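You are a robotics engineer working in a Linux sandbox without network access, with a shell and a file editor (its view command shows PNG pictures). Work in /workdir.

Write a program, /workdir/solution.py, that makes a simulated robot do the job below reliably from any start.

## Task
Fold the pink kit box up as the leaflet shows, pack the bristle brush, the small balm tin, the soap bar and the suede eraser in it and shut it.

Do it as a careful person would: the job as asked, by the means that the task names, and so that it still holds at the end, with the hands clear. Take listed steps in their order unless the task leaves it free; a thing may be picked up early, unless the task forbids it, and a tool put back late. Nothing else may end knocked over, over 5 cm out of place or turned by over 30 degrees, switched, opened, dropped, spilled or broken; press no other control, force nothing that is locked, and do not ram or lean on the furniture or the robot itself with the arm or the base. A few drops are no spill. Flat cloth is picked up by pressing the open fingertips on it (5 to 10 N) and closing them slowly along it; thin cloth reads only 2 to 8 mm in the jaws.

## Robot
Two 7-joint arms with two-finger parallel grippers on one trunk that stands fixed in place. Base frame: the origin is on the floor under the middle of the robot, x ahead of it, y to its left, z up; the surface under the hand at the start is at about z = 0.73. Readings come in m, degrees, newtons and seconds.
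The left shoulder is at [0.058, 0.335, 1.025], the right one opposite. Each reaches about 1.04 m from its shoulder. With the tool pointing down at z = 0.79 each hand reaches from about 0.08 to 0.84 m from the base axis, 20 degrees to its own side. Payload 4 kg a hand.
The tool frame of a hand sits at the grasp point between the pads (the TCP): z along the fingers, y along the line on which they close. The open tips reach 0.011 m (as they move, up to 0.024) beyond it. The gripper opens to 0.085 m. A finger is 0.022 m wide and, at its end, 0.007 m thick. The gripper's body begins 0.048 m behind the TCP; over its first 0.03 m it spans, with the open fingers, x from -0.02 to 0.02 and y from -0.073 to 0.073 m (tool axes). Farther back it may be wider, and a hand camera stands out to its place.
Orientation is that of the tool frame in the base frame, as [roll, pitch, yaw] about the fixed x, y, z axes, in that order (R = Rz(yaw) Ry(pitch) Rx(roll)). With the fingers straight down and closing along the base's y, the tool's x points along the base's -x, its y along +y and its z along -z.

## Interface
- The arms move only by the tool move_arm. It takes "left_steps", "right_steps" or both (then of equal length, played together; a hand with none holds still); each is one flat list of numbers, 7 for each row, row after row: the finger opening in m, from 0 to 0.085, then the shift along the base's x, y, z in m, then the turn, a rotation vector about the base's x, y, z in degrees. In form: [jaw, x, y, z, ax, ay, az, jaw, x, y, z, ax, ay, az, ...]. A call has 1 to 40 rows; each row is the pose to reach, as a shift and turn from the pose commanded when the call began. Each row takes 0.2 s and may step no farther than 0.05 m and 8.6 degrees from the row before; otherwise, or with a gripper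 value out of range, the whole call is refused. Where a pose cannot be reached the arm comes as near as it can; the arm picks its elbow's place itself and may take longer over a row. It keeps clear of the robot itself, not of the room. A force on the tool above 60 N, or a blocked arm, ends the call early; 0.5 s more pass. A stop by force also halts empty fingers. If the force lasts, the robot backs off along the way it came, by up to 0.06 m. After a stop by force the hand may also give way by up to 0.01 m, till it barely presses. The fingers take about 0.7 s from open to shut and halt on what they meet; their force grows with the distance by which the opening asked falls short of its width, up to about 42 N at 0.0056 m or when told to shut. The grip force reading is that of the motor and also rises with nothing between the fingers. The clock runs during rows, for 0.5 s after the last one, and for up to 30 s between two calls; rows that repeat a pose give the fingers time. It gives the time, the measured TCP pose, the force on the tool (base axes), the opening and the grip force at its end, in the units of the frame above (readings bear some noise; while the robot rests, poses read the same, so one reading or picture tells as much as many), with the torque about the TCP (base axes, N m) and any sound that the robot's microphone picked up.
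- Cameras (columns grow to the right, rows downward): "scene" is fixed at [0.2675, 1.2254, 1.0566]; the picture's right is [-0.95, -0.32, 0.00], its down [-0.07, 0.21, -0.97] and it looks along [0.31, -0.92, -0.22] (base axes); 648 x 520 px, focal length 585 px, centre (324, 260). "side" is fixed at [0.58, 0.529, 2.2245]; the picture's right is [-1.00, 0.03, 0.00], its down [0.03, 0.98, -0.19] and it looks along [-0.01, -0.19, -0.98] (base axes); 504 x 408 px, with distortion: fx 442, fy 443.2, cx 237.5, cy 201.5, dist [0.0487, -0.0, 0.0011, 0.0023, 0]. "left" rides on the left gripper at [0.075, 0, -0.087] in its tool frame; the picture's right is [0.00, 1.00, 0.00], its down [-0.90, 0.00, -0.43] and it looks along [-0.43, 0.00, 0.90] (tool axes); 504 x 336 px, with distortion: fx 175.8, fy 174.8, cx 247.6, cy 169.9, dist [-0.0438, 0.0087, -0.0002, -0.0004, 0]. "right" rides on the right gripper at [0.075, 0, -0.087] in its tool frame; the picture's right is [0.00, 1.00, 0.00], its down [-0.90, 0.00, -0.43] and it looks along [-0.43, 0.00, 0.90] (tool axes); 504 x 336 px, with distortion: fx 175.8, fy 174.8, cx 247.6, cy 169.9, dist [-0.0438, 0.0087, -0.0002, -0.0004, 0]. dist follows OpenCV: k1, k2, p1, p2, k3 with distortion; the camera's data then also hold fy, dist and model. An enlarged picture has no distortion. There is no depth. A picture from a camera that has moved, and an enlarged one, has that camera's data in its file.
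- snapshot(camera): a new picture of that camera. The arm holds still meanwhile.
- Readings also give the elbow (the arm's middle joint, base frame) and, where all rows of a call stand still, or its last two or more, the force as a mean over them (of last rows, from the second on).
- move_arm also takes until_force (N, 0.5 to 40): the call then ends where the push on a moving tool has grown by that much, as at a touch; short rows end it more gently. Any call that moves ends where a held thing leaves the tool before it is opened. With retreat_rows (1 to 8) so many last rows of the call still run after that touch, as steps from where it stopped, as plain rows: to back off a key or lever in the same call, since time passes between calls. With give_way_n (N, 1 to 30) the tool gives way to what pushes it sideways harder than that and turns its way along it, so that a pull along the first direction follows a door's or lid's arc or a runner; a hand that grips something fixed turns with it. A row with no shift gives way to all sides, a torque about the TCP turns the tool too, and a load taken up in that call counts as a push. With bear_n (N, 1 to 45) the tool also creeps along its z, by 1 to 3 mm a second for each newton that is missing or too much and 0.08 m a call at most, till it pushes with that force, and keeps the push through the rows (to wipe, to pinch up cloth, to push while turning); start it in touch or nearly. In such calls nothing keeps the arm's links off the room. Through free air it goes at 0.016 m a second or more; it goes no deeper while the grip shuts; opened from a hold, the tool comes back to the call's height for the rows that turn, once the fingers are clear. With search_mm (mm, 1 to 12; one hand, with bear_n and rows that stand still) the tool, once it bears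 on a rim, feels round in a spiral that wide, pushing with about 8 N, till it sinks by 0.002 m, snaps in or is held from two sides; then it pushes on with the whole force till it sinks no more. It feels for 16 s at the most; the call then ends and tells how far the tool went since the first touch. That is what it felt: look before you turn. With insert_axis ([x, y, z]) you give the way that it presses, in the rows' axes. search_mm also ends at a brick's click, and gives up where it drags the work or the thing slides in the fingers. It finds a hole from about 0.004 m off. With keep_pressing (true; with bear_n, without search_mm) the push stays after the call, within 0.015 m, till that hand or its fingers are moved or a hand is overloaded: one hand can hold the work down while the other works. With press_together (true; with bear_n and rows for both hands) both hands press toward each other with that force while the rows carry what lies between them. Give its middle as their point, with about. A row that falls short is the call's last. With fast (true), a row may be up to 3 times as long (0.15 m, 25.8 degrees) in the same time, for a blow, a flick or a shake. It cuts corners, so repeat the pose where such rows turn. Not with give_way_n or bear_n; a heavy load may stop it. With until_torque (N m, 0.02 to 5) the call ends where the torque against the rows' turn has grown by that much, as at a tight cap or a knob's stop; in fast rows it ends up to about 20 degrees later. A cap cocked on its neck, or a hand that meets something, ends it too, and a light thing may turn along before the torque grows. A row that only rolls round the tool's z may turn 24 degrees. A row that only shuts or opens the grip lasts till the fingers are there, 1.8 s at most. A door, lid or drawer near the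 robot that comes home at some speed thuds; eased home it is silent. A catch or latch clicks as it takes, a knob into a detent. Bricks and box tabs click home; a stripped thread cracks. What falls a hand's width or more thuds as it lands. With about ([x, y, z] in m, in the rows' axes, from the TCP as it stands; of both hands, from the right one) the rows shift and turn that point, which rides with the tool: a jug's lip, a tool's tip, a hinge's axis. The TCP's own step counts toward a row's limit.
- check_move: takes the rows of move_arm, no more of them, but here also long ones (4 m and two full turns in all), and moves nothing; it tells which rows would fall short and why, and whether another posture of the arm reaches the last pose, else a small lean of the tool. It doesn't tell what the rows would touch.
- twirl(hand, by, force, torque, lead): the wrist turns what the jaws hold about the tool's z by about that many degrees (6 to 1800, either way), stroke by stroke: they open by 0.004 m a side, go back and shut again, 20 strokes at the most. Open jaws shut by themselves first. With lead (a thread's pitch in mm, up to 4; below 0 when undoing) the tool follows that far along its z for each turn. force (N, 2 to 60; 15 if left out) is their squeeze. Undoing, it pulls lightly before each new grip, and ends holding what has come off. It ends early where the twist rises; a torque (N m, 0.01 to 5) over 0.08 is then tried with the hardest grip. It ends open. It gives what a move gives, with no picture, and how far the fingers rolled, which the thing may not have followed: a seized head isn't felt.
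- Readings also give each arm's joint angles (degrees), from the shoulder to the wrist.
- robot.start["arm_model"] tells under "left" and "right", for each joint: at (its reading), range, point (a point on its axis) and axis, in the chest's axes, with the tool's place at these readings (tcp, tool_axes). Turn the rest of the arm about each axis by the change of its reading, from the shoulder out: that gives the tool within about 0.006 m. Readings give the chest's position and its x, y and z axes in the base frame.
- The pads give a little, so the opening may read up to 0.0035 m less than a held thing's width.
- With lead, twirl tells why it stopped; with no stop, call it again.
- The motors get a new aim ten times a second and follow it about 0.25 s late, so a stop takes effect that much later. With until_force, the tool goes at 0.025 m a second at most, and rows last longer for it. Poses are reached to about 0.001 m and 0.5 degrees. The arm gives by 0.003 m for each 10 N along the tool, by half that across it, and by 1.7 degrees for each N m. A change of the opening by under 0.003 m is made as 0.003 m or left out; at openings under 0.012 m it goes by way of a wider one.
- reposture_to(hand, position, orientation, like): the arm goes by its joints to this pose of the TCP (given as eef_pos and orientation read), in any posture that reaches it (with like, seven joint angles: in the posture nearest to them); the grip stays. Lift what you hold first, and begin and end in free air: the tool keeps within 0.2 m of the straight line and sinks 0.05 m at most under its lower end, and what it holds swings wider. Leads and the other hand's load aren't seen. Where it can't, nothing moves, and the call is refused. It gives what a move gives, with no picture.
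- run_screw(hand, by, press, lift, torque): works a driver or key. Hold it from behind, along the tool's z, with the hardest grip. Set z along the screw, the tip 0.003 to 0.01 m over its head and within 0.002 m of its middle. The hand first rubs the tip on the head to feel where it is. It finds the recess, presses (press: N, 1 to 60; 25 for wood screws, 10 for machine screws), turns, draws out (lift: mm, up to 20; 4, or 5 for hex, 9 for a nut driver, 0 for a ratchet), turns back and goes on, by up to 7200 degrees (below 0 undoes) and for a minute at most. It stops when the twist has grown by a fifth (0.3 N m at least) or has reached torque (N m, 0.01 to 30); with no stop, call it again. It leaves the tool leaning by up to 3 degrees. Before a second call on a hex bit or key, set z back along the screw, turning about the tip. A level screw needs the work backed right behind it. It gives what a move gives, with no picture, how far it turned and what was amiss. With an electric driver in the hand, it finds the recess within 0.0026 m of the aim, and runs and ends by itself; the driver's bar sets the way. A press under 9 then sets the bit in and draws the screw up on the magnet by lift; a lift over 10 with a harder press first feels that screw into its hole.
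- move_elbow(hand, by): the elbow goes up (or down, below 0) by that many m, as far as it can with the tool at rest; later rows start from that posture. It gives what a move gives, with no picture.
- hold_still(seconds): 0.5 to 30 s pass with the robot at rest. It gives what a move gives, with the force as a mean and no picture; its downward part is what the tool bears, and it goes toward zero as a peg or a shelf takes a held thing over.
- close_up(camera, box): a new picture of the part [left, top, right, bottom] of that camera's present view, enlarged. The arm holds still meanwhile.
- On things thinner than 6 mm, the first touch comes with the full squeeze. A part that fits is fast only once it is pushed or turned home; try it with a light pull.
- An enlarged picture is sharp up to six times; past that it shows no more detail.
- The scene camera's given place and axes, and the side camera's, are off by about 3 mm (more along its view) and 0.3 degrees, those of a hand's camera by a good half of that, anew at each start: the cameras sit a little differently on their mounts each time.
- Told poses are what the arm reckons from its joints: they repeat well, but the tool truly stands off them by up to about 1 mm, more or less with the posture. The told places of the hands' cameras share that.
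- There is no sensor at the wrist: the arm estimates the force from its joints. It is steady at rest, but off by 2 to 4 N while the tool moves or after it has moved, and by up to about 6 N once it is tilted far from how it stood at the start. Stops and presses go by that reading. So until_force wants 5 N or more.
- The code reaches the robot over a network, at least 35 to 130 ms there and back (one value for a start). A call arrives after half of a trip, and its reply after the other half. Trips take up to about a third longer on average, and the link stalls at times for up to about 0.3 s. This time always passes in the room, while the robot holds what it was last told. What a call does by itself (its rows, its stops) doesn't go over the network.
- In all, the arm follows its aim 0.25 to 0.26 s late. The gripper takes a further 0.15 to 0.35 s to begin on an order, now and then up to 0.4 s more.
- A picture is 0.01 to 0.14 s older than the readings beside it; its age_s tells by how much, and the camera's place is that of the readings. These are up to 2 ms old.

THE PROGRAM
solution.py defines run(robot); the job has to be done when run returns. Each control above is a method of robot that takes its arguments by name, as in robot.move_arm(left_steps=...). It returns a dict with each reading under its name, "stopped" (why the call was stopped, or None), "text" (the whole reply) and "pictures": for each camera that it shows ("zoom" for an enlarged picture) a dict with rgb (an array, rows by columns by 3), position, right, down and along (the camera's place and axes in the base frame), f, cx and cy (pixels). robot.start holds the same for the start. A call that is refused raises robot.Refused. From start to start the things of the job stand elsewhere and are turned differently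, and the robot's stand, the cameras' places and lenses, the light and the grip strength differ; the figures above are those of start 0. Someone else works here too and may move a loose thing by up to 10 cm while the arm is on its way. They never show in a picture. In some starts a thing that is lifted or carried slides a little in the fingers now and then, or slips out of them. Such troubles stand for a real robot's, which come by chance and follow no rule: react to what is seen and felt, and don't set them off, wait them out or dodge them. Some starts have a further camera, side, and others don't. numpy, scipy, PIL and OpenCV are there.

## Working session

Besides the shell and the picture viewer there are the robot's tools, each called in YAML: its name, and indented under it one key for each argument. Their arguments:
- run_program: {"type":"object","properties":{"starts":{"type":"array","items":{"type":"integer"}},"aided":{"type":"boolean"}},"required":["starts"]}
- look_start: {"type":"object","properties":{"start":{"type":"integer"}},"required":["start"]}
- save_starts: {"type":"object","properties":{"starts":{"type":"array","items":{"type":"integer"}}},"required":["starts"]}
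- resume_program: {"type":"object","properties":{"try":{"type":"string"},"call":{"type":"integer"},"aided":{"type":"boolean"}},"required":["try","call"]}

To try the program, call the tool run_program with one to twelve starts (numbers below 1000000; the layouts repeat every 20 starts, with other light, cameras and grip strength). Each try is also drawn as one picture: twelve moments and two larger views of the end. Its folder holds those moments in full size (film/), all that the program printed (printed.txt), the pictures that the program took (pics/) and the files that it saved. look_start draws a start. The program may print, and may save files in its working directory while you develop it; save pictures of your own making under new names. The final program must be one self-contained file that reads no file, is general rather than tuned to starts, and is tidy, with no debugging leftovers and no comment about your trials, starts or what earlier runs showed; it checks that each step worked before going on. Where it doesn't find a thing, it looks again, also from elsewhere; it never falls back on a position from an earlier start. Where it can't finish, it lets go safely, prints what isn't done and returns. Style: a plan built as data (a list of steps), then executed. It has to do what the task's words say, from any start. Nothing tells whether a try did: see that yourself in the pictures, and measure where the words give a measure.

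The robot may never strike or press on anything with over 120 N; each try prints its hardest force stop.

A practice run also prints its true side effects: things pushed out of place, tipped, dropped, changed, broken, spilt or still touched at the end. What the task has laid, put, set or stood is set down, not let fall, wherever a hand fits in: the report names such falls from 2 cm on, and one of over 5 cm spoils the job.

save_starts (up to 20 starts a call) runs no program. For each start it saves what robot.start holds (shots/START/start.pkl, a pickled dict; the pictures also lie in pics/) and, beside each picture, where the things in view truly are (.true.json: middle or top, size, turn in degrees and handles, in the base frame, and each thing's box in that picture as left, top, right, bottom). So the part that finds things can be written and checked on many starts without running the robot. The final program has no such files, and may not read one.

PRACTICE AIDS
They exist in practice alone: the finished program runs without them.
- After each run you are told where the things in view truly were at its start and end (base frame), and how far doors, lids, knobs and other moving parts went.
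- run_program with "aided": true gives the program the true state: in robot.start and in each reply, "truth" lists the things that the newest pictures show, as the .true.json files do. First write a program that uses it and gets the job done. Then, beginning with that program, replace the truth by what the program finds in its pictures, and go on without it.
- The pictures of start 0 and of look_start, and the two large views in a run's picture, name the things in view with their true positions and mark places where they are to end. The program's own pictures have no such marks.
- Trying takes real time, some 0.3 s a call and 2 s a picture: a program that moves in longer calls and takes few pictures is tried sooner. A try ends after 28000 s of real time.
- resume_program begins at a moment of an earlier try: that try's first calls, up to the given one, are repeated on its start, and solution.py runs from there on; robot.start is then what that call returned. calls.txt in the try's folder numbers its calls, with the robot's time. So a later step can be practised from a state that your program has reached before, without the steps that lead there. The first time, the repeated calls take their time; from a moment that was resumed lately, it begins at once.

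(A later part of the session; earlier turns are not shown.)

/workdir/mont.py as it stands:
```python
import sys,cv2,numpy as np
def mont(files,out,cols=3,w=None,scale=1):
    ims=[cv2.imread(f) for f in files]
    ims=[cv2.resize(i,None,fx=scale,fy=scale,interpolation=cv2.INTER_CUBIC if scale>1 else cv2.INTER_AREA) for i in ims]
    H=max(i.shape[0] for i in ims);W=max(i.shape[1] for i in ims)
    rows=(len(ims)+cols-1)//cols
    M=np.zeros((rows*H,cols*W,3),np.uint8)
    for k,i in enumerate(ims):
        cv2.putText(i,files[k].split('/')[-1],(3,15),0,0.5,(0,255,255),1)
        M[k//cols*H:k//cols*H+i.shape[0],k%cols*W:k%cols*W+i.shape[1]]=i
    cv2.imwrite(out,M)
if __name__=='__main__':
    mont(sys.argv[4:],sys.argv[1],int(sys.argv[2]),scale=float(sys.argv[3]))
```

```bash
cd /workdir && sed -n '/def lift_front/,/def stand_sides/p' runs/023_start19/solution.py; sed -n '/^def run/,$p' runs/023_start19/solution.py; cat runs/023_start19/printed.txt | tail -50; for r in 027 028 029; do echo == $r; sed -n '/^def run/,$p' runs/${r}_start19/solution.py; cat runs/${r}_start19/printed.txt | tail -30; done
```

```text
    def lift_front(self):
        hold = self.holder(0.03, 0, 0, (20, 10))
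        self.lift_edge('right', vec(-0.1285, 0), 180, 0.051, 0, hold, 48)
        tip = lambda x, z: self.box.pose((x, 0, z), 0, spot=(0.011, 0, 0))
        path = [tip(*(self.chain(w, r, 0.0475) + (push, -0.014))) for w, r, push in ((3, 22, .002), (9, 32, .004), (18, 45, .004), (30, 55, .004))]
        path += [tip(*(self.chain(w, 62, 0.035) + (0.003, 0))) for w in (45, 58, 70, 80)]
        self.go('right', [tip(-0.188, 0.005), tip(-0.188, 0.001), tip(-0.188, 0.001), tip(-0.175, 0.001)] + path, step=0.015); show(self, 'front up', 'right')
        self.go('right', [raised(path[-2], 0.005), raised(path[-3], 0.01), tip(-0.16, 0.1)], step=0.02); show(self, 'front rest')
        self.let_go('left')

    def stand_sides(self):
def run(robot):
    note(robot.start)
    job=Job(robot); true_box(job); job.unwind()
    for h in ('right','left'):
        job.raise_side(h); true_box(job)
        job.fold_ear(h,-1,165)
        job.fold_ear(h,1,165); job.nudge_side(h); job.let_go(OTHER[h]); true_box(job)
    job.lift_front(); true_box(job)
    job.stand_sides(); true_box(job)
    job.roll_front()
[7] edge lag=18.7 shift=[-1.8  0.3]:  box 435,155,0 | l err[ 4.1  2.4 17.3] F[-1.5  8.1 42.4] | r err[ -0.  -18.7   0.9] F[ -5.3 -27.1  11.6]
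[8] up: sR=32 box 436,157,0 | r err[  0.4 -16.5   0.1] F[ -1.6 -23.7   8.4]
[9] flip: sR=11 box 436,157,0 | r err[-0.5 -0.7 -0.4] F[-1.6 -1.9 -0.6]
[11] over: sR=136 feR=-2 beR=-2 box 436,157,0 | r err[-0.5 -1.4  1.6] F[-2.9 -3.4  4.4]
[12] rest: sR=69 box 436,157,0 | r err[-1.  -0.7  0.4] F[-0.7  0.5 -0.6]
[14] ear: sR=60 feR=158 box 436,157,0 | r err[-0.9 -0.3 -0. ] F[ 0.2  1.4 -0.6]
[15] rest: sR=60 feR=81 box 436,157,0
[17] ear: sR=61 feR=81 beR=158 box 436,157,0 | r err[0.7 0.3 0.1] F[0.3 0.6 1. ]
[18] rest: sR=61 feR=81 beR=84 box 436,157,0
[20] nudge: sR=69 feR=81 beR=84 box 436,157,0
[28] edge lag=14.2 shift=[-1.   0.1]: sR=69 feR=81 beR=84 box 436,158,0 | l err[-0.5 14.2  1.6] F[-2.1 27.9  4.5] | r err[ 5.6  1.  24.6] F[ -2.  -11.   38.8]
[29] up: sL=36 sR=69 feR=81 beR=84 box 436,157,0 | l err[-0.1 12.5  4. ] F[-1.  22.6 11.6]
[30] flip: sL=13 sR=69 feR=81 beR=84 box 436,157,0 | l err[-0.3 -0.6  0.4] F[ 0.8 -1.7  0.7]
[32] over: sL=137 sR=69 feL=-5 feR=81 beL=-4 beR=84 box 436,157,0 | l err[-1.3  2.5  0.8] F[-3.2  8.1  3.6]
[33] rest: sL=69 sR=69 feR=81 beR=84 box 436,157,0 | l err[-0.7 -0.5  0.3] F[ 0.9 -0.9  0. ]
[35] ear: sL=62 sR=69 feL=158 feR=81 beR=84 box 436,158,0 | l err[ 0.  -0.6 -0.5] F[ 1.2  1.9 -0.8]
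[36] rest: sL=62 sR=69 feL=84 feR=81 beR=84 box 436,158,0
[38] ear: sL=62 sR=69 feL=84 feR=81 beL=158 beR=84 box 436,158,0 | l err[-0.4 -0.8 -0.2] F[0.1 0.4 1.9]
[39] rest: sL=62 sR=69 feL=84 feR=81 beL=80 beR=84 box 436,158,0
[41] nudge: sL=70 sR=69 feL=84 feR=81 beL=80 beR=84 box 436,158,0
[50] edge lag=21.8 shift=[-1.6  0.5]: sL=70 sR=69 feL=84 feR=81 beL=80 beR=84 box 436,158,0 | l err[13.3 -3.6 22. ] F[10.2 -1.3 41.1] | r err[-21.8   0.3   1.1] F[-26.8  -1.9   6.5]
[51] up: sL=70 sR=69 feL=84 feR=81 beL=80 beR=84 top=7 in=49 box 436,158,0 | r err[-11.4   0.5   7.2] F[-16.7  -6.1  18. ]
[52] flip: sL=70 sR=69 feL=84 feR=81 beL=80 beR=84 in=21 box 436,158,0 | r err[-0.5 -0.7 -0.7] F[-1.3 -0.9 -0.8]
[53] front up: sL=69 sR=68 feL=95 feR=96 beL=80 beR=84 fw=89 top=10 in=40 box 436,158,0 | r err[0.4 0.1 1.8] F[-1.7 -0.5  2.5]
[54] front rest: sL=69 sR=68 feL=84 feR=81 beL=80 beR=84 fw=42 in=22 box 436,158,0
[57] around: sL=69 sR=85 feL?=84 feR=81 beL=80 beR=84 fw=42 in=22 box 436,161,0 | r err[-0.3  0.4  0.6] F[-0.4  0.7  2.5]
[58] ears: sL=85 sR=85 feL?=84 feR=81 beL=80 beR=82 fw=41 in=22 box 436,161,0 | l err[ 0.8 -0.5  1.3] F[0.4 0.8 4.7]
[62] ears: sL=92 sR=92 feL?=84 feR=88 beL=76 beR=78 fw=40 in=22 box 436,160,0 | l err[ 4.5 -3.5 11.9] F[-0.3 -2.1 21.6]
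[63] off: sL=92 sR=92 feL?=84 feR=88 beL=75 beR=78 fw=40 in=22 box 436,160,0 tilt 1
[66] roll 30 35: sL?=92 sR=92 feL=88 feR=88 beL=75 beR=78 fw=43 in=22 box 435,160,0 tilt 1 | r err[-0.2 -0.2 -0.1] F[-1.3 -0.9 -1.1]
[67] roll 42 50: sL?=92 sR=92 feL=89 feR=89 beL=75 beR=78 fw=61 top=2 in=24 box 435,160,0 tilt 1 | r err[ 0.2 -0.5 -0.4] F[-2.4 -0.6 -0.2]
[68] roll 55 58: sL?=92 sR=92 feL=89 feR=89 beL=75 beR=78 fw=75 top=3 in=24 box 435,160,0 tilt 1 | r err[ 0.1 -0.4 -0.5] F[-3.1  0.6 -0.6]
[69] roll 70 60: sL?=92 sR=92 feL=90 feR=90 beL=76 beR=78 fw=88 top=4 in=26 box 435,160,0 tilt 1 | r err[-0.8 -0.2 -0.6] F[-1.5  0.8 -0.3]
[70] roll 85 60: sL?=92 sR=92 feL=90 feR=90 beL=76 beR=78 fw=90 top=11 in=38 box 436,160,0 tilt 1 | r err[-0.5  0.5 -0.3] F[-2.1  1.6  0.6]
[71] roll 91 66: sL?=92 sR=92 feL=90 feR=90 beL=76 beR=78 fw=90 top=14 in=45 box 436,160,0 tilt 1 | r err[-0.7  0.2  0.3] F[-4.4 -0.9  2.4]
[72] roll 91 80: sL?=92 sR=92 feL=90 feR=90 beL=76 beR=78 fw=90 top=15 in=53 box 436,160,0 | r err[0.3 0.5 0.9] F[-2.   0.2  3.9]
[73] roll 95 w=44.0 g=1.8: sL=92 sR=92 feL=90 feR=90 beL=76 beR=78 fw=90 top=17 in=60 box 436,160,0 | r err[0.6 0.5 2.7] F[-1.3 -0.2  5.5]
[74] roll 110 w=44.0 g=5.2: sL=92 sR=92 feL=90 feR=90 beL=76 beR=78 fw=90 top=18 in=72 box 436,160,0 | r err[-0.5  1.1  5.8] F[-3.5 -0.5 10.6]
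[76] roll 125 w=40.4 g=6.4: sL=92 sR=92 feL=90 feR=90 beL=76 beR=78 fw=90 top=16 in=100 box 436,160,0 | r err[-1.2  1.8  5.3] F[-5.4 -0.4 10.8]
[77] roll 140 w=35.2 g=7.7: sL=92 sR=92 feL=90 feR=90 beL=76 beR=78 fw=90 top=15 in=133 box 436,160,0 | r err[-1.   1.9  6.2] F[-5.2 -1.6 10.3]
[78] roll 155 w=34.8 g=22.6: sL=92 sR=92 feL=90 feR=90 beL=76 beR=78 fw=91 top=16 in=138 box 436,160,0 | r err[2.  1.9 9.2] F[-0.5 -0.9 13.6]
[80] roll 168 w=34.4 g=22.1: sL=92 sR=92 feL=90 feR=90 beL=76 beR=78 fw=91 top=19 in=138 box 436,160,0 | r err[ 5.4  1.9 11.7] F[ 2.4 -2.3 17.5]
[81] roll 180 w=34.0 g=20.9: sL=92 sR=92 feL=90 feR=90 beL=76 beR=78 fw=91 top=21 in=137 box 436,160,0 | r err[ 8.6  1.9 12.8] F[ 6.1 -1.2 18.2]
== 027
def run(robot):
    job=resumed(robot)
    job.roll_front()
{'left': [0.519, 0.152, 0.776, -0.01, -0.8, 1.4, 0.085], 'right': [0.42, 0.067, 0.824, 179.9, 0.0, 0.0, 0.025]}
[2] crease -81 67: sL?=92 sR=92 feL=90 feR=90 beL=75 beR=77 fw=88 top=5 in=26 box 435,160,0 tilt 1 | r err[ 0.2  0.  -0.6] F[-3.1 -1.5  0.2]
[3] crease -67 59: sL?=92 sR=92 feL=90 feR=90 beL=76 beR=78 fw=90 top=14 in=38 box 436,160,0 | r err[-5.8  0.3  2.3] F[-10.   -1.8   5.9]
[4] crease -63 53: sL?=92 sR=92 feL=90 feR=90 beL=78 beR=79 fw=91 top=28 in=38 box 437,162,-1 | r err[-5.6  2.5  6.2] F[-8.6 -0.5 11.2]
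[5] crease -60 48: sL?=92 sR=92 feL=90 feR=90 beL=78 beR=79 fw=91 top=58 in=34 box 437,162,-1 | r err[-2.4  3.1  7.4] F[-5.9 -1.1  9.7]
[6] crease -57 42: sL=92 sR=92 feL=90 feR=90 beL=78 beR=79 fw=90 top=67 in=37 box 437,162,-1 | r err[-0.2  3.9  9.8] F[-3.2 -0.3 14.7]
[7] crease -57 36: sL=92 sR=92 feL=90 feR=90 beL=78 beR=79 fw=90 top=69 in=46 box 437,162,-1 | r err[ 2.1  4.2 12.6] F[-1.2 -0.7 18.2]
[10] open: sL?=92 sR=92 feL=90 feR=90 beL=78 beR=79 fw=90 top=51 in=31 box 437,162,-1 | r err[-0.4  0.6 -0.6] F[-2.5 -1.   1.3]
[11] roll -32 48 w=72.0 g=0.6: sL?=92 sR=92 feL=90 feR=90 beL=78 beR=79 fw=90 top=63 in=37 box 437,162,-1 | r err[ 0.   0.4 -0.4] F[-3.6  0.2  1.9]
[12] roll -30 38 w=60.4 g=0.9: sL=92 sR=92 feL=90 feR=90 beL=78 beR=79 fw=90 top=67 in=45 box 437,162,-1 | r err[-0.6  0.1  0.3] F[-2.  -2.3  3.6]
[13] roll -33 28 w=43.2 g=0.8: sL=92 sR=92 feL=90 feR=90 beL=78 beR=79 fw=90 top=68 in=56 box 437,162,-1 | r err[0.9 0.4 1.9] F[-0.9 -1.1  3.7]
   STOP 15 stopped in row 2 (right hand): the held thing left the tool; the commanded pose is now the measured one
[15] roll -41 18 w=35.6 g=1.2: sL=90 sR=90 feL=90 feR=90 beL=77 beR=78 fw=89 top=70 in=72 box 437,162,-1 | r err[0. 0. 0.] F[-1.1  0.7  0.9]
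[16] roll -50 13 w=26.4 g=2.3: sL=89 sR=90 feL=90 feR=90 beL=77 beR=78 fw=89 top=80 in=76 box 437,162,-1 | r err[ 0.7 -0.1  0.3] F[-1.2 -0.4  1.6]
[18] roll -60 13 w=21.2 g=2.8: sL=89 sR=90 feL=90 feR=90 beL=74 beR=75 fw=89 top=71 in=92 box 436,162,-1 | r err[1.6 0.4 0.5] F[-0.4  1.7 -0.2]
[19] roll -69 13 w=11.6 g=8.3: sL?=89 sR=90 feL=90 feR=90 beL=74 beR=75 fw=90 top=70 in=107 box 436,162,-1 | r err[ 1.7 -0.3  0.3] F[1.4 0.1 1.5]
[21] open: sL?=89 sR=91 feL=90 feR=90 beL=70 beR=69 fw=88 top=69 in=92 box 431,162,-1
[22] up: sL?=89 sR=88 feL=89 feR=89 beL=64 beR=65 fw=85 top=57 in=75 bw=11 lid=2 box 420,162,-1 tilt 13
== 028
def run(robot):
    job=resumed(robot,aims={'left': [0.519, 0.1523, 0.7761, -0.009774488905492262, -0.7998407761527667, 1.4000454833257574, 0.085], 'right': [0.3621, 0.15510797163943713, 0.7689561099434223, -90.0, 0.0, -12.0, 0.009]})
    a=job.arms; show(job,'start','both')
    q=a.aim['right'].copy()
    for j in (0.006,0.0):
        q[6]=j; job.go('right',[q,q,q]); show(job,f'jaw {j} w={a.width("right")} g={a.state["right_grip_force"]}','both')
    zoom(job, 'scene', (-0.07, -0.06, 0.03), 0.06)
    for d in (0.003,0.006,0.009):
        job.go('right',[raised(q,-d)]); show(job,f'down {d} w={a.width("right")} g={a.state["right_grip_force"]}','both')
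    zoom(job, 'scene', (-0.07, -0.06, 0.03), 0.06)
    q=raised(q,-0.003); q[6]=0.02
    job.go('right',[q,q,q]); show(job,'open','both')
{'left': [0.519, 0.152, 0.776, -0.01, -0.8, 1.4, 0.085], 'right': [0.362, 0.155, 0.769, -90.0, 0.0, -12.0, 0.009]}
[0] start: sR=90 feL=90 feR=90 beL=74 beR=75 fw=90 top=70 in=107 box 436,162,-1 | l err[0.9 0.7 2.3] F[0.6 0.8 6.5] | r err[ 1.9 -0.1  0.3] F[1.4 0.1 1.5]
[1] jaw 0.006 w=0.0096 g=12.0: sR=90 feL=90 feR=90 beL=74 beR=74 fw=90 top=70 in=110 box 436,162,-1 | l err[0.8 0.8 2.3] F[0.6 0.9 6.7] | r err[ 0.3 -0.4  0. ] F[-0.2 -1.1  2.6]
[2] jaw 0.0 w=0.0096 g=12.1: sR=90 feL=90 feR=90 beL=74 beR=74 fw=90 top=70 in=110 box 436,162,-1 | l err[0.8 0.8 2.3] F[0.6 1.  6.6] | r err[ 0.2 -0.4  0. ] F[-0.3 -1.1  2.6]
[5] down 0.003 w=0.0096 g=11.7: sR=90 feL=90 feR=90 beL=74 beR=74 fw=90 top=70 in=110 box 436,162,-1 | l err[0.8 0.8 2.3] F[0.7 1.  6.5] | r err[ 0.2 -0.5  3. ] F[-1.1 -2.1  7.4]
[6] down 0.006 w=0.0096 g=11.6: sR=90 feL=90 feR=90 beL=74 beR=74 fw=90 top=70 in=110 box 436,162,-1 | l err[0.8 0.8 2.3] F[0.8 0.9 6.3] | r err[ 0.3 -0.5  5.8] F[-2.4 -4.2 12.2]
[7] down 0.009 w=0.0096 g=36.2: sR=90 feL=90 feR=90 beL=74 beR=74 fw=90 top=71 in=109 box 436,162,-1 | l err[0.8 0.8 2.4] F[0.8 1.  6.3] | r err[0.5 0.3 6.4] F[-1.8 -2.5 12.1]
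[9] open: sR=90 feL=90 feR=90 beL=74 beR=74 fw=90 top=71 in=107 box 436,162,-1 | l err[0.8 0.8 2.3] F[0.6 1.  6.5] | r err[ 0.   0.3 -0.7] F[ 0.2  0.1 -0.6]
== 029
def run(robot):
    job=resumed(robot,aims={'left': [0.519, 0.1523, 0.7761, -0.009774488905492262, -0.7998407761527667, 1.4000454833257574, 0.085], 'right': [0.3621, 0.15510797163943713, 0.7659561099434223, -90.0, 0.0, -12.0, 0.02]})
    a=job.arms; show(job,'start','both'); box=job.box
    job.go('right',[raised(a.aim['right'],0.055)]); show(job,'up','both')
    top=lambda z: box.pose((-0.072,0,z),-90,(0,-12))
    job.go('right',[top(0.068),top(0.068),top(0.06)]); show(job,'over','right')
    zoom(job, 'scene', (-0.07, -0.06, 0.03), 0.06)
    for z in (0.053,0.050,0.047,0.044,0.041,0.038,0.035):
        job.go('right',[top(z)]); show(job,f'press {z}','right'); print({k:v for k,v in a.state.items() if 'sound' in k})
    print(a.state['text'][:1500])
    job.go('right',[top(0.08)]); show(job,'up','right')
    job.let_go('left',0.04); show(job,'free','right')
    zoom(job, 'scene', (-0.07, -0.06, 0.03), 0.06)
    zoom(job, 'scene', (0, 0, 0.03), 0.15)
[8] press 0.044: sL=89 sR=90 feR=90 beL=73 beR=74 fw=90 top=81 in=98 box 435,162,-1 | r err[ 1.9 -0.  10.1] F[-1.1 -2.6 14.1]
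{}
[9] press 0.041: sL=89 sR=90 feR=90 beL=73 beR=74 fw=90 top=81 in=98 box 435,162,-1 | r err[ 2.1  0.1 13. ] F[-2.6 -4.2 19.4]
{}
[10] press 0.038: sL=89 sR=90 feR=90 beL=73 beR=74 fw=90 top=84 in=96 box 435,162,-1 | r err[ 2.2  0.1 15.7] F[-3.5 -5.5 23.8]
{}
[11] press 0.035: sL=89 sR=90 feR=90 beL=73 beR=74 fw=91 top=86 in=93 box 435,162,-1 | r err[ 2.2  0.1 18.3] F[-3.5 -7.2 27.1]
{}
time: 170.1
left_eef_pos: [0.5198, 0.153, 0.7785]
left_orientation: [178.7, -1.0, 0.0]
left_contact_force: [1.1, 1.0, 5.9]
left_ft_torque: [-0.09, -0.06, 0.04]
left_gripper_width: 0.086
left_grip_force: 0.0
left_joint angles: [22.7, 43.1, 3.7, 97.9, -5.6, 37.8, -15.7]
left_elbow: [0.3281, 0.224, 1.3318]
right_eef_pos: [0.3657, 0.1579, 0.807]
right_orientation: [-179.7, 12.0, -90.8]
right_contact_force: [-3.5, -7.2, 27.1]
right_ft_torque: [-0.53, -0.06, 0.06]
right_gripper_width: 0.0
right_grip_force: 27.1
right_joint angles: [63.3, 44.6, 15.0, 89.7, -27.5, 39.8, -123.9]
right_elbow: [0.198, -0.067, 1.323]
right joints allow a turn about the tool's z of: [70.0, -360.0]
chest position: [-0.0006, -0.0004, 1.0247]
chest axes: [[1.0, 0.0, 0.0005], [0.0, 1.0, 0.0004], [-0.0005, -0.0004, 1.0]]
[12] up: sL=89 sR=90 feR=90 beL=73 beR=74 fw=89 top=87 in=92 box 435,162,-1 | r err[ 0.2 -1.2 -0.3] F[-0.5 -0.3 -0.8]
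[13] free: sL=89 sR=90 feR=90 beL=71 beR=73 fw=89 top=87 in=92 box 433,161,0 | r err[ 0.3 -0.8 -0.1] F[-0.4  0.  -0.8]
```

View /workdir/start0/pics/000_scene.png

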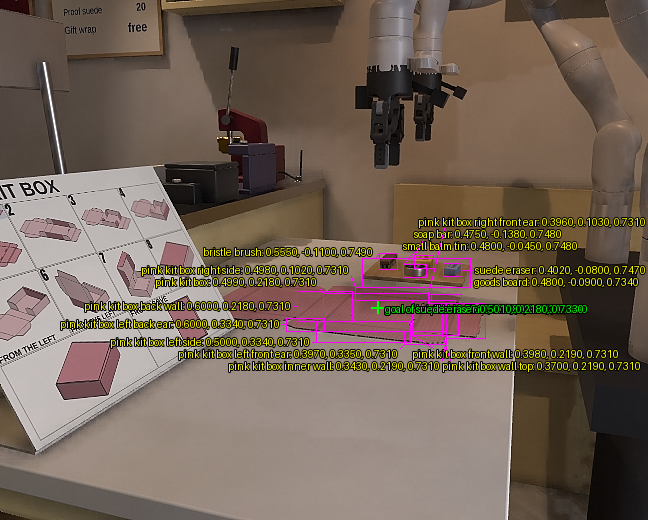

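```bash
cd /workdir && ls runs/035_start19 runs/035_start19/pics | head -40; python3 - <<'E'
import json,glob,pickle
for n in range(20):
    T={}
    for f in glob.glob(f'shots/{n}/pics/*.true.json'):
        d=json.load(open(f))
        d=d if isinstance(d,list) else d.get('things',d)
        for t in d: T[t['name']]=t
    s=pickle.load(open(f'shots/{n}/start.pkl','rb'))
    b=T['pink kit box']; g=T['goods board']
    print(n,b['centre'],round(b['yaw']+90,1),'board',g['centre'][:2],g['yaw'],list(s['pictures']),s['left_eef_pos'],s['right_eef_pos'], [round(v,2) for v in s['pictures']['scene']['position']])
E
```

```text
runs/035_start19:
aims.pkl
calls.txt
film
film.png
pics
printed.txt
solution.py

runs/035_start19/pics:
278_scene.json
278_scene.png
279_zoom.json
279_zoom.png
0 [0.499, 0.218, 0.731] 0.0 board [0.48, -0.09] -90.0 ['scene', 'right', 'left', 'side'] [0.4836, 0.2484, 1.0043] [0.4992, -0.215, 1.0373] [np.float64(0.27), np.float64(1.23), np.float64(1.06)]
1 [0.435, 0.155, 0.731] 0.0 board [0.43, -0.14] -90.0 ['scene', 'right', 'left', 'side'] [0.5199, 0.1578, 1.0093] [0.5112, -0.1845, 1.0087] [np.float64(0.03), np.float64(1.07), np.float64(1.19)]
2 [0.504, 0.211, 0.731] -4.0 board [0.48, -0.09] -90.0 ['scene', 'right', 'left', 'side'] [0.4856, 0.2439, 1.056] [0.5199, -0.1571, 0.9757] [np.float64(0.15), np.float64(-0.6), np.float64(1.17)]Traceback (most recent call last):
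  File "<stdin>", line 9, in <module>
KeyError: 'goods board'
```

```bash
cd /workdir && python3 mont.py v/m1.png 3 1.0 shots/0/pics/*left.png shots/0/pics/*right.png shots/7/pics/*left.png shots/2/pics/*left.png shots/5/pics/*left.png shots/19/pics/*left.png; ls shots/0/pics
```

```text
000_left.json
000_left.png
000_left.true.json
000_right.json
000_right.png
000_right.true.json
000_scene.json
000_scene.png
000_scene.true.json
000_side.json
000_side.png
000_side.true.json
```

View /workdir/v/m1.png

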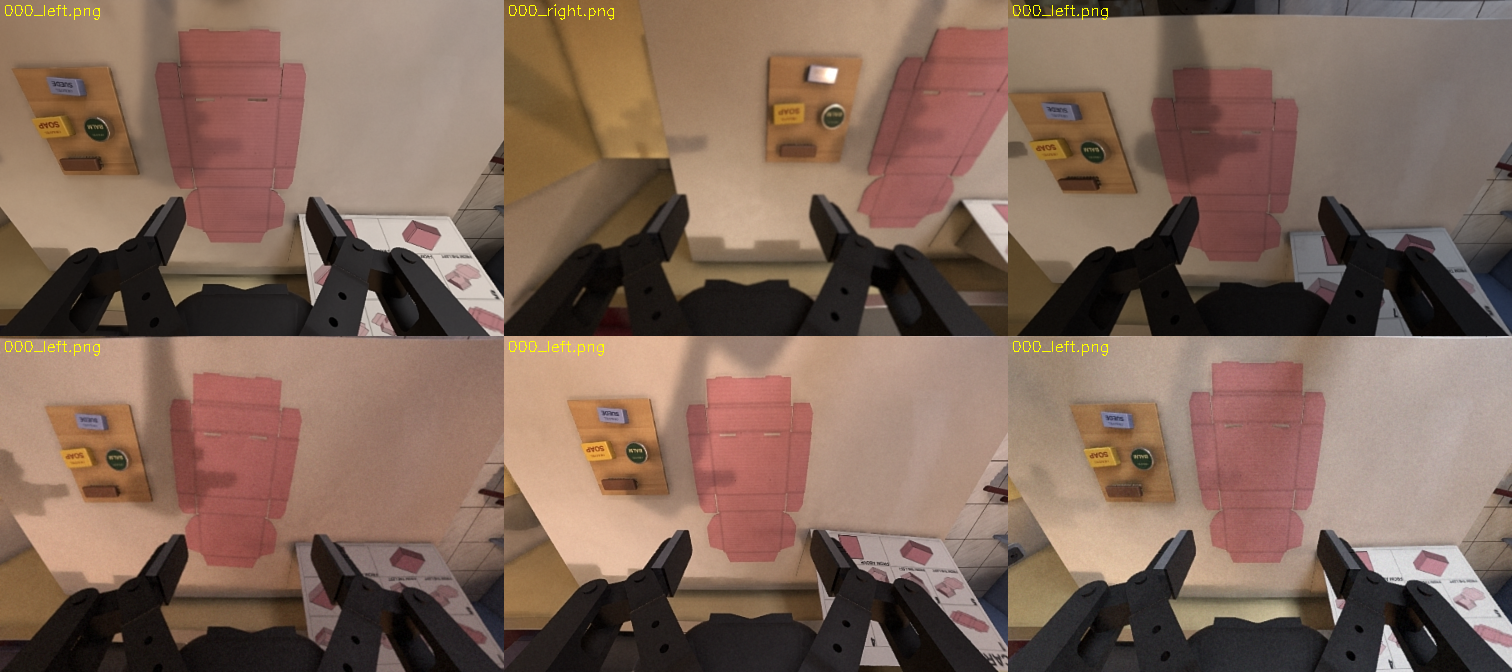

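```bash
cd /workdir && python3 - <<'E'
import json,glob,pickle
for n in range(20):
    T={}
    for f in glob.glob(f'shots/{n}/pics/*.true.json'):
        d=json.load(open(f))
        d=d if isinstance(d,list) else d.get('things',d)
        for t in d: T[t['name']]=t
    s=pickle.load(open(f'shots/{n}/start.pkl','rb'))
    b=T['pink kit box']; g=T.get('goods board') or {'centre':[0,0],'yaw':0}
    print(n,b['centre'][:2],round(b['yaw']+90,1),'board',g['centre'][:2],g['yaw'],'side' in s['pictures'],'tin',T['small balm tin']['centre'],'soap',T['soap bar']['yaw'],T['bristle brush']['yaw'],T['suede eraser']['yaw'], [round(float(v),2) for v in s['pictures']['scene']['position']], s['chest position'] if 'chest position' in s else '')
print([k for k in T if 'pink' not in k]); print(T['soap bar']); print(T['pink kit box lid']); print({k:v for k,v in s['pictures']['left'].items() if k!='rgb'})
E
```

```text
0 [0.499, 0.218] 0.0 board [0.48, -0.09] -90.0 True tin [0.48, -0.045, 0.748] soap -86.0 -90.0 -95.0 [0.27, 1.23, 1.06] [-0.0001, 0.0, 1.0248]
1 [0.435, 0.155] 0.0 board [0.43, -0.14] -90.0 True tin [0.43, -0.095, 0.748] soap -86.0 -90.0 -95.0 [0.03, 1.07, 1.19] [0.0001, -0.0, 1.0248]
2 [0.504, 0.211] -4.0 board [0.48, -0.09] -90.0 True tin [0.48, -0.045, 0.748] soap -86.0 -90.0 -95.0 [0.15, -0.6, 1.17] [0.0001, -0.0, 1.0247]
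3 [0.502, 0.123] 0.0 board [0, 0] 0 True tin [0.48, -0.145, 0.748] soap -86.0 -90.0 -95.0 [0.01, 1.01, 1.1] [0.0, 0.0, 1.0248]
4 [0.464, 0.169] 1.0 board [0, 0] 0 True tin [0.43, -0.095, 0.748] soap -86.0 -90.0 -95.0 [0.04, 1.07, 1.18] [0.0002, -0.0003, 1.0249]
5 [0.464, 0.113] 1.0 board [0.43, -0.19] -90.0 True tin [0.43, -0.145, 0.748] soap -86.0 -90.0 -95.0 [0.05, 1.06, 1.12] [-0.0, 0.0001, 1.0248]
6 [0.485, 0.055] 0.0 board [0, 0] 0 True tin [0.48, -0.195, 0.748] soap -86.0 -90.0 -95.0 [-0.06, 0.92, 1.13] [0.0001, 0.0001, 1.0248]
7 [0.567, 0.167] -1.0 board [0.53, -0.14] -90.0 True tin [0.53, -0.095, 0.748] soap -86.0 -90.0 -95.0 [0.13, 1.05, 1.18] [0.0001, -0.0001, 1.0248]
8 [0.504, 0.112] 3.0 board [0.48, -0.19] -90.0 True tin [0.48, -0.145, 0.748] soap -86.0 -90.0 -95.0 [0.37, 1.09, 1.14] [0.0, -0.0001, 1.0248]
9 [0.561, 0.262] -2.0 board [0.53, -0.04] -90.0 True tin [0.53, 0.005, 0.748] soap -86.0 -90.0 -95.0 [-0.13, 1.41, 1.32] [-0.0, -0.0001, 1.0247]
10 [0.466, 0.163] -1.0 board [0.43, -0.14] -90.0 True tin [0.43, -0.095, 0.748] soap -86.0 -90.0 -95.0 [0.19, 1.08, 1.31] [-0.0, 0.0001, 1.0249]
11 [0.435, 0.155] 0.0 board [0.43, -0.14] -90.0 True tin [0.43, -0.095, 0.748] soap -86.0 -90.0 -95.0 [0.07, -0.67, 1.15] [0.0, 0.0, 1.0248]
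12 [0.498, 0.112] -3.0 board [0.48, -0.19] -90.0 True tin [0.48, -0.145, 0.748] soap -86.0 -90.0 -95.0 [-0.2, 1.27, 1.11] [0.0, -0.0, 1.0249]
13 [0.452, 0.161] -2.0 board [0, 0] 0 True tin [0.43, -0.095, 0.748] soap -86.0 -90.0 -95.0 [0.17, 1.08, 1.29] [0.0001, 0.0001, 1.0249]
14 [0.458, 0.115] 5.0 board [0, 0] 0 True tin [0.43, -0.145, 0.748] soap -86.0 -90.0 -95.0 [-0.06, 0.94, 1.2] [0.0003, 0.0001, 1.0246]
15 [0.439, 0.159] -2.0 board [0.43, -0.14] -90.0 True tin [0.43, -0.095, 0.748] soap -86.0 -90.0 -95.0 [0.15, 1.09, 1.26] [-0.0001, -0.0, 1.0249]
16 [0.435, 0.155] 0.0 board [0.43, -0.14] -90.0 True tin [0.43, -0.095, 0.748] soap -86.0 -90.0 -95.0 [0.09, 1.08, 1.21] [-0.0002, -0.0001, 1.0247]
17 [0.435, 0.155] 0.0 board [0.43, -0.14] -90.0 True tin [0.43, -0.095, 0.748] soap -86.0 -90.0 -95.0 [0.01, 1.05, 1.26] [0.0002, 0.0, 1.0249]
18 [0.456, 0.162] -4.0 board [0.43, -0.14] -90.0 True tin [0.43, -0.095, 0.748] soap -86.0 -90.0 -95.0 [0.03, 1.09, 1.07] [-0.0001, 0.0001, 1.0248]
19 [0.435, 0.155] 0.0 board [0.43, -0.14] -90.0 True tin [0.43, -0.095, 0.748] soap -86.0 -90.0 -95.0 [0.05, -0.66, 1.1] [-0.0002, -0.0001, 1.0247]
['bristle brush', 'small balm tin', 'soap bar', 'suede eraser', 'goods board']
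{'name': 'soap bar', 'centre': [0.425, -0.188, 0.748], 'size': [0.062, 0.04, 0.018], 'yaw': -86.0, 'tilt': 0, 'foot_top_z': [0.739, 0.757], 'box': [75, 110, 113, 131]}Traceback (most recent call last):
  File "<stdin>", line 11, in <module>
KeyError: 'pink kit box lid'
```

```bash
cd /workdir && cat runs/035_start19/printed.txt; echo; cat runs/034_start19/printed.txt | cut -c1-200 | tail -42; sed -n '/def chain/,/def lift_front/p' runs/023_start19/solution.py; sed -n '/^def run/,$p' runs/033_start19/solution.py;  sed -n '/^def run/,$p' runs/034_start19/solution.py
```

```text
{'left': [0.579, 0.367, 0.954, 2.2, 0.096, 0.104, 0.0], 'right': [0.41, 0.12, 0.841, -88.5, 0.103, -0.097, 0.038]}
[5] guide: bw=36 wL=46 box 435,161,2 | r err[1.9 3.2 9.4] F[-1.2 -1.7 13.9]
[7] up: bw?=36 lid=41 wL=46 wR=46 flap=88 box 435,161,2 | l err[ 0.   0.  -0.3] F[1.1 0.7 2.6] | r err[1.2 2.7 8.9] F[-1.2 -1.  13.5]
[8] let go: bw?=36 lid=41 wL=46 wR=46 flap=88 box 435,161,2
[9] right on: bw=90 lid=40 wL=46 wR=46 flap=88 box 433,162,2 | l err[ 0.1  0.  -0.7] F[0.8 0.4 1.2] | r err[0.1 0.1 0.3] F[-1.6 -0.3 -0.8]
[10] left on: bw?=90 lid=39 wL=46 wR=46 flap=88 box 431,161,1 | l err[ 1.   0.5 -0.2] F[-1.2  0.1  4.1] | r err[-0.2  0.3  0.1] F[-0.3  0.5 -0.9]
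[11] squeeze: bw?=90 lid=38 wL=75 wR=84 flap=88 box 430,159,2 | l err[ 0.6  2.5 -0.8] F[0.2 7.  3.2] | r err[ 0.8 -2.  -0.3] F[-1.3 -4.3  0. ]
[12] squeeze: bw?=90 lid=39 wL=89 wR=90 flap=88 box 430,160,2 | l err[-0.1  3.2 -1.1] F[-0.7  8.6  3.2] | r err[ 1.  -4.2 -0.6] F[-2.  -7.   0.8]
[13] lid 48: bw?=90 lid=56 wL=89 wR=90 flap=88 box 430,160,2 | l err[-0.   3.1 -0.4] F[-0.9  8.7  3.7] | r err[ 1.3 -4.2  0.2] F[-1.7 -7.6  0.2]
[14] lid 55: bw?=90 lid=66 wL=90 wR=91 flap=88 box 430,161,2 | l err[ 0.2  3.  -0.4] F[-4.3  7.   4.9] | r err[ 1.4 -4.1 -0.1] F[-0.3 -7.5  0.6]
[15] lid 61: bw?=90 lid=72 wL=90 wR=92 flap=88 box 430,161,2 | l err[ 0.2  3.5 -0.1] F[-2.1  6.3  4. ] | r err[ 1.3 -3.9  0.5] F[-0.7 -5.2  1.6]
[16] ease: bw?=90 lid=72 wL=87 wR=87 flap=88 box 430,161,2 | l err[-0.5  0.7 -0.8] F[-1.8 -0.1  2. ] | r err[0.  0.1 0.4] F[-2.9  0.6 -1.5]
[17] lift: bw?=90 lid=72 wL=87 wR=87 flap=88 box 430,161,2 | l err[-0.2 -0.2 -1. ] F[-0.4 -0.8 -0.1] | r err[0.6 0.2 0.6] F[-1.1 -1.3 -2.2]
[22] guide: bw?=90 lid=73 wL=87 wR=87 flap=92 box 436,163,3 | r err[-0.3  3.7  8.4] F[ 0.7  0.9 12.8]
[24] lid 64: bw=87 lid=73 wL=87 wR=87 flap=91 box 436,163,3 | l err[-0.7  0.5 -1. ] F[-0.5  0.  -0.9] | r err[-0.3  3.6  8.2] F[-0.3  0.3 13.5]
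[25] lid 69: bw=87 lid=74 wL=87 wR=87 flap=93 box 436,163,3 | l err[0.5 0.  0.5] F[-0.4 -1.3  0.9] | r err[-0.4  3.6  8.2] F[-0.2  0.3 13.3]
[26] lid 74: bw=88 lid=77 wL=87 wR=87 flap=95 box 436,163,3 | l err[-0.6  0.  -0.3] F[-0.5  0.   1.7] | r err[-0.5  3.5  8.1] F[-0.4  0.2 13.3]
[27] lid 79: bw=90 lid=80 wL=87 wR=87 flap=96 box 436,163,3 | l err[-0.6  0.1  0.2] F[ 0.2 -1.   2.2] | r err[-0.5  3.5  8.1] F[-0.5  0.3 13.2]
[28] away: bw=90 lid=80 wL=87 wR=87 flap=96 box 436,163,3
[29] lid 84: bw=90 lid=84 wL=88 wR=88 flap=95 box 436,163,3 | l err[-0.4  0.2 -0.2] F[-0.8 -0.1  2.4]
[30] lid 88: bw=90 lid=88 wL=88 wR=88 flap=92 box 436,163,3 | l err[-0.1  0.3 -0.3] F[-0.5 -1.7  1.4]
[31] lid 92: bw=90 lid=91 wL=88 wR=88 flap=91 box 436,163,3 | l err[-0.2  0.3  1.7] F[-1.1 -1.9  6.4]
[32] lid 95: bw=90 lid=92 wL=88 wR=88 flap=91 box 436,163,3 | l err[-0.3  0.4  4. ] F[-2.3 -1.2 12.5]
[33] free: bw=90 lid=92 wL=88 wR=88 flap=91 box 436,163,3
[34] later: bw=90 lid=92 wL=88 wR=88 flap=91 box 436,163,3

{'left': [0.691, 0.165, 0.832, 0.9, 0.097, 0.202, 0.0], 'right': [0.416, 0.142, 0.769, -89.015, -9.403, -25.098, 0.0]}
[1] parked: bw=36 lid=5 wL=46 flap?=88 box 435,161,2
[3] grip bristle brush w=28.0 g=17.6: bw=36 lid=5 wL=46 wR=47 flap=88 box 435,161,2 | r err[-0.6 -0.2  0. ] F[-0.4  0.9  0. ]
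[5] down: bw=36 lid=5 wL=46 wR?=47 flap?=88 box 435,161,2 | r err[-0.2  0.2  3. ] F[ 1.1 -0.2  1.6]
[8] grip small balm tin w=50.4 g=17.8: bw?=36 lid=5 wL=46 wR=47 flap=88 box 435,161,2 | r err[-0.2 -0.7  0.8] F[-1.6 -0.6  0.5]
[10] down: bw=36 lid=5 wL=46 wR?=47 flap?=88 box 435,161,2 | r err[0.2 0.4 3.8] F[-2.4 -0.8  4.2]
[13] grip soap bar w=40.0 g=18.3: bw=36 lid=5 wL=46 wR?=47 flap=88 box 435,161,2 | r err[ 0.  -0.5  0.6] F[-0.7 -0.7 -0.1]
[15] down: bw=36 lid=5 wL?=46 wR=47 flap?=88 box 435,161,2 | r err[0. 0. 0.] F[-0.2  1.  -0.8]
[18] grip suede eraser w=28.0 g=18.0: bw?=36 lid=5 wL=46 wR?=47 flap=88 box 435,161,2 | r err[-0.1 -0.4  0.6] F[ 0.8 -0.3  1.3]
[20] down: bw=36 lid=5 wL=46 wR?=47 flap?=88 box 435,161,2 | r err[0. 0. 0.] F[-1.4  0.   0.4]
PACKED [21]
[27] guide: bw=36 lid?=5 wL=46 wR?=46 flap?=88 box 435,161,2 | r err[1.  1.7 8.9] F[-1.4 -1.5 15.3]
[29] up: bw?=36 lid=41 wL=46 wR=46 flap=88 box 435,161,2 | l err[ 0.7  0.  -1.2] F[-0.7  1.1  0.8] | r err[1.  1.8 8.8] F[-1.4 -1.5 15.1]
[30] let go: bw?=36 lid=40 wL=46 wR=46 flap=88 box 435,161,2
[31] right on: bw=90 lid=40 wL=46 wR=46 flap=88 box 433,162,2 | l err[ 1.   0.2 -1.2] F[-0.8  1.5  0. ] | r err[-0.1  1.1  0.2] F[-0.8  1.7 -1.6]
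[33] left on: bw?=90 lid=39 wL=46 wR=46 flap=88 box 431,161,2 | l err[ 0.4  0.4 -0.7] F[-0.5  0.6  3.7] | r err[-0.3  0.9  0.3] F[-0.4  1.6 -1.7]
[35] squeeze: bw?=90 lid=38 wL=81 wR=82 flap=88 box 429,161,2 | l err[ 0.8  1.3 -0. ] F[-1.3  5.   3.1] | r err[-0.1 -1.4  0.6] F[-0.3 -3.8 -0.6]
[36] squeeze: bw?=90 lid=40 wL=90 wR=90 flap=88 box 429,162,2 | l err[ 1.1  3.9 -1. ] F[-0.9  7.6  3.2] | r err[ 0.6 -3.2 -0.2] F[-0.8 -8.5 -0.6]
[38] lid 48: bw?=90 lid=46 wL=90 wR=90 flap=88 box 427,161,2 | l err[ 1.9  3.7 -0.4] F[-0.6  7.2  4.3] | r err[ 1.1 -3.5  0.6] F[-1.  -7.7 -1.4]
[39] lid 55: bw?=90 lid=55 wL=91 wR=90 flap=88 box 424,161,2 | l err[ 1.8  3.6 -0.6] F[2.1 7.1 3.8] | r err[ 1.3 -3.5  0.6] F[-2.2 -8.2  0.7]
[40] lid 62: bw?=90 lid=64 wL=92 wR=91 flap=88 box 421,161,2 | l err[ 1.9  3.4 -0.4] F[-1.3  8.5  5.1] | r err[ 1.5 -3.6  0.8] F[-0.2 -6.8  0.1]
[41] lid 67: bw?=90 lid=70 wL=92 wR=91 flap=88 box 418,161,2 | l err[ 1.9  3.7 -0.8] F[-0.1  8.   3.7] | r err[ 1.  -2.9  0.8] F[-1.2 -6.6  0.1]
[43] ease: bw?=90 lid=70 wL=87 wR=87 flap=88 box 417,161,2 | l err[ 1.1  0.2 -0.9] F[-1.2 -0.5  0.3] | r err[-0.1  1.   1.3] F[-0.9 -0.2 -1.2]
[44] lift: bw?=90 lid=70 wL=87 wR=87 flap=88 box 417,161,2 | l err[ 0.2  1.  -1. ] F[0.2 1.  0.5] | r err[-0.2 -0.3  0.9] F[-1.5  0.2 -0.6]
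[50] guide: bw?=90 lid=71 wL=87 wR=87 flap=95 box 419,162,3 | r err[-0.3  4.9  9.7] F[-0.2  2.2 12.9]
[52] lid 66: bw=90 lid=71 wL=87 wR=87 flap=93 box 419,162,3 | l err[ 1.1 -0.  -0.9] F[0.6 1.4 0.4] | r err[-0.6  4.5  9.3] F[-0.6  1.8 12.6]
[53] lid 72: bw=90 lid=71 wL=87 wR=87 flap=94 box 419,162,3 | l err[ 1.9 -0.   0.9] F[ 1.5 -0.6  4.1] | r err[-0.7  4.4  9.3] F[-0.9  1.6 12.6]
[54] lid 78: bw=90 lid=73 wL=87 wR=87 flap=95 box 419,162,3 | l err[3.3 0.2 6.8] F[ 2.5  1.9 17. ] | r err[-0.9  4.3  9.1] F[-0.9  1.6 12.5]
[55] lid 84: bw=87 lid=77 wL=87 wR=87 flap=90 box 419,162,3 | l err[ 7.9  0.6 15.7] F[ 4.7  3.9 34.3] | r err[-0.9  4.3  9.1] F[-0.8  1.7 12.2]
[56] away: bw=86 lid=78 wL=87 wR=87 flap=90 box 419,162,3
[57] lid 88: bw=86 lid=78 wL=87 wR=87 flap=89 box 419,162,3 | l err[ 8.9  0.6 22. ] F[ 3.5  5.6 46.9]
   STOP 58 stopped in row 1 (left hand): the force on the tool passed its limit at 62 N (the readings are from after the stop); the commanded pose is now the measured one
[58] lid 92: bw=86 lid=78 wL=87 wR=87 flap=89 box 418,162,3 | l err[0. 0. 0.] F[ 1.7 -0.8  6. ]
   STOP 59 stopped in row 3 (left hand): the force on the tool passed its limit at 79 N (the readings are from after the stop); the commanded pose is now the measured one
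[59] lid 96: bw=86 lid=78 wL=88 wR=88 flap=89 box 418,163,3 | l err[0. 0. 0.] F[ 0.6 -0.5  5.2]
[60] free: bw=86 lid=78 wL=88 wR=88 flap=89 box 418,163,3
    def chain(wall, roll, reach):
        """The point (x, z) on the outside of the inner wall, `reach` from its crease, and its slope."""
        top = min(90, 0.6 * roll)
        way = lambda a: vec(-cos(a), sin(a))
        a = wall + roll
        return vec(-HALF_X, 0.0015) + 0.0485 * way(wall) + 0.007 * way(wall + top) + reach * way(a) + 0.0015 * way(a - 90)

    def lift_front(self):
def run(robot):
    HIDE.update('feL feR fw top in sL sR'.split())
    job=resumed(robot); job.unwind()
    for h in ('right','left'):
        job.fold_wing(h); job.tuck_ear(h); job.let_go(OTHER[h]); true_box(job)
    job.fold_flap(); job.let_go('right'); true_box(job)
    job.raise_back(); true_box(job)
    job.travel({'left':job.box.pose((0.1,0.2,0.2),0)})
    for n,w,p,h in (('bristle brush',.028,(.03,.038),-90),('small balm tin',.05,(-.022,.038),0),('soap bar',.04,(.026,-.04),-90),('suede eraser',.028,(-.027,-.04),-90)):
        job.pack(n,w,p,h)
    true_box(job); print('PACKED',NCALL)
    zoom(job, 'scene', (0, 0, 0.06), 0.14)
    job.lower_lid(); true_box(job)
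    job.shut_lid()
def run(robot):
    HIDE.update('feL feR fw top in sL sR beL beR'.split())
    job=resumed(robot); job.arms.aim['left'][6]=job.arms.aim['right'][6]=0
    job.travel({'left':job.box.pose((0.15,0.2,0.2),0)},0.22); show(job,'parked')
    for n,w,p,h in (('bristle brush',.028,(.03,.038),-90),('small balm tin',.05,(-.022,.038),0),('soap bar',.04,(.026,-.04),-90),('suede eraser',.028,(-.027,-.04),-90)):
        job.pack(n,w,p,h)
    true_box(job); print('PACKED',NCALL)
    zoom(job, 'scene', (0, 0, 0.06), 0.14)
    job.lower_lid(); true_box(job)
    job.shut_lid()
```

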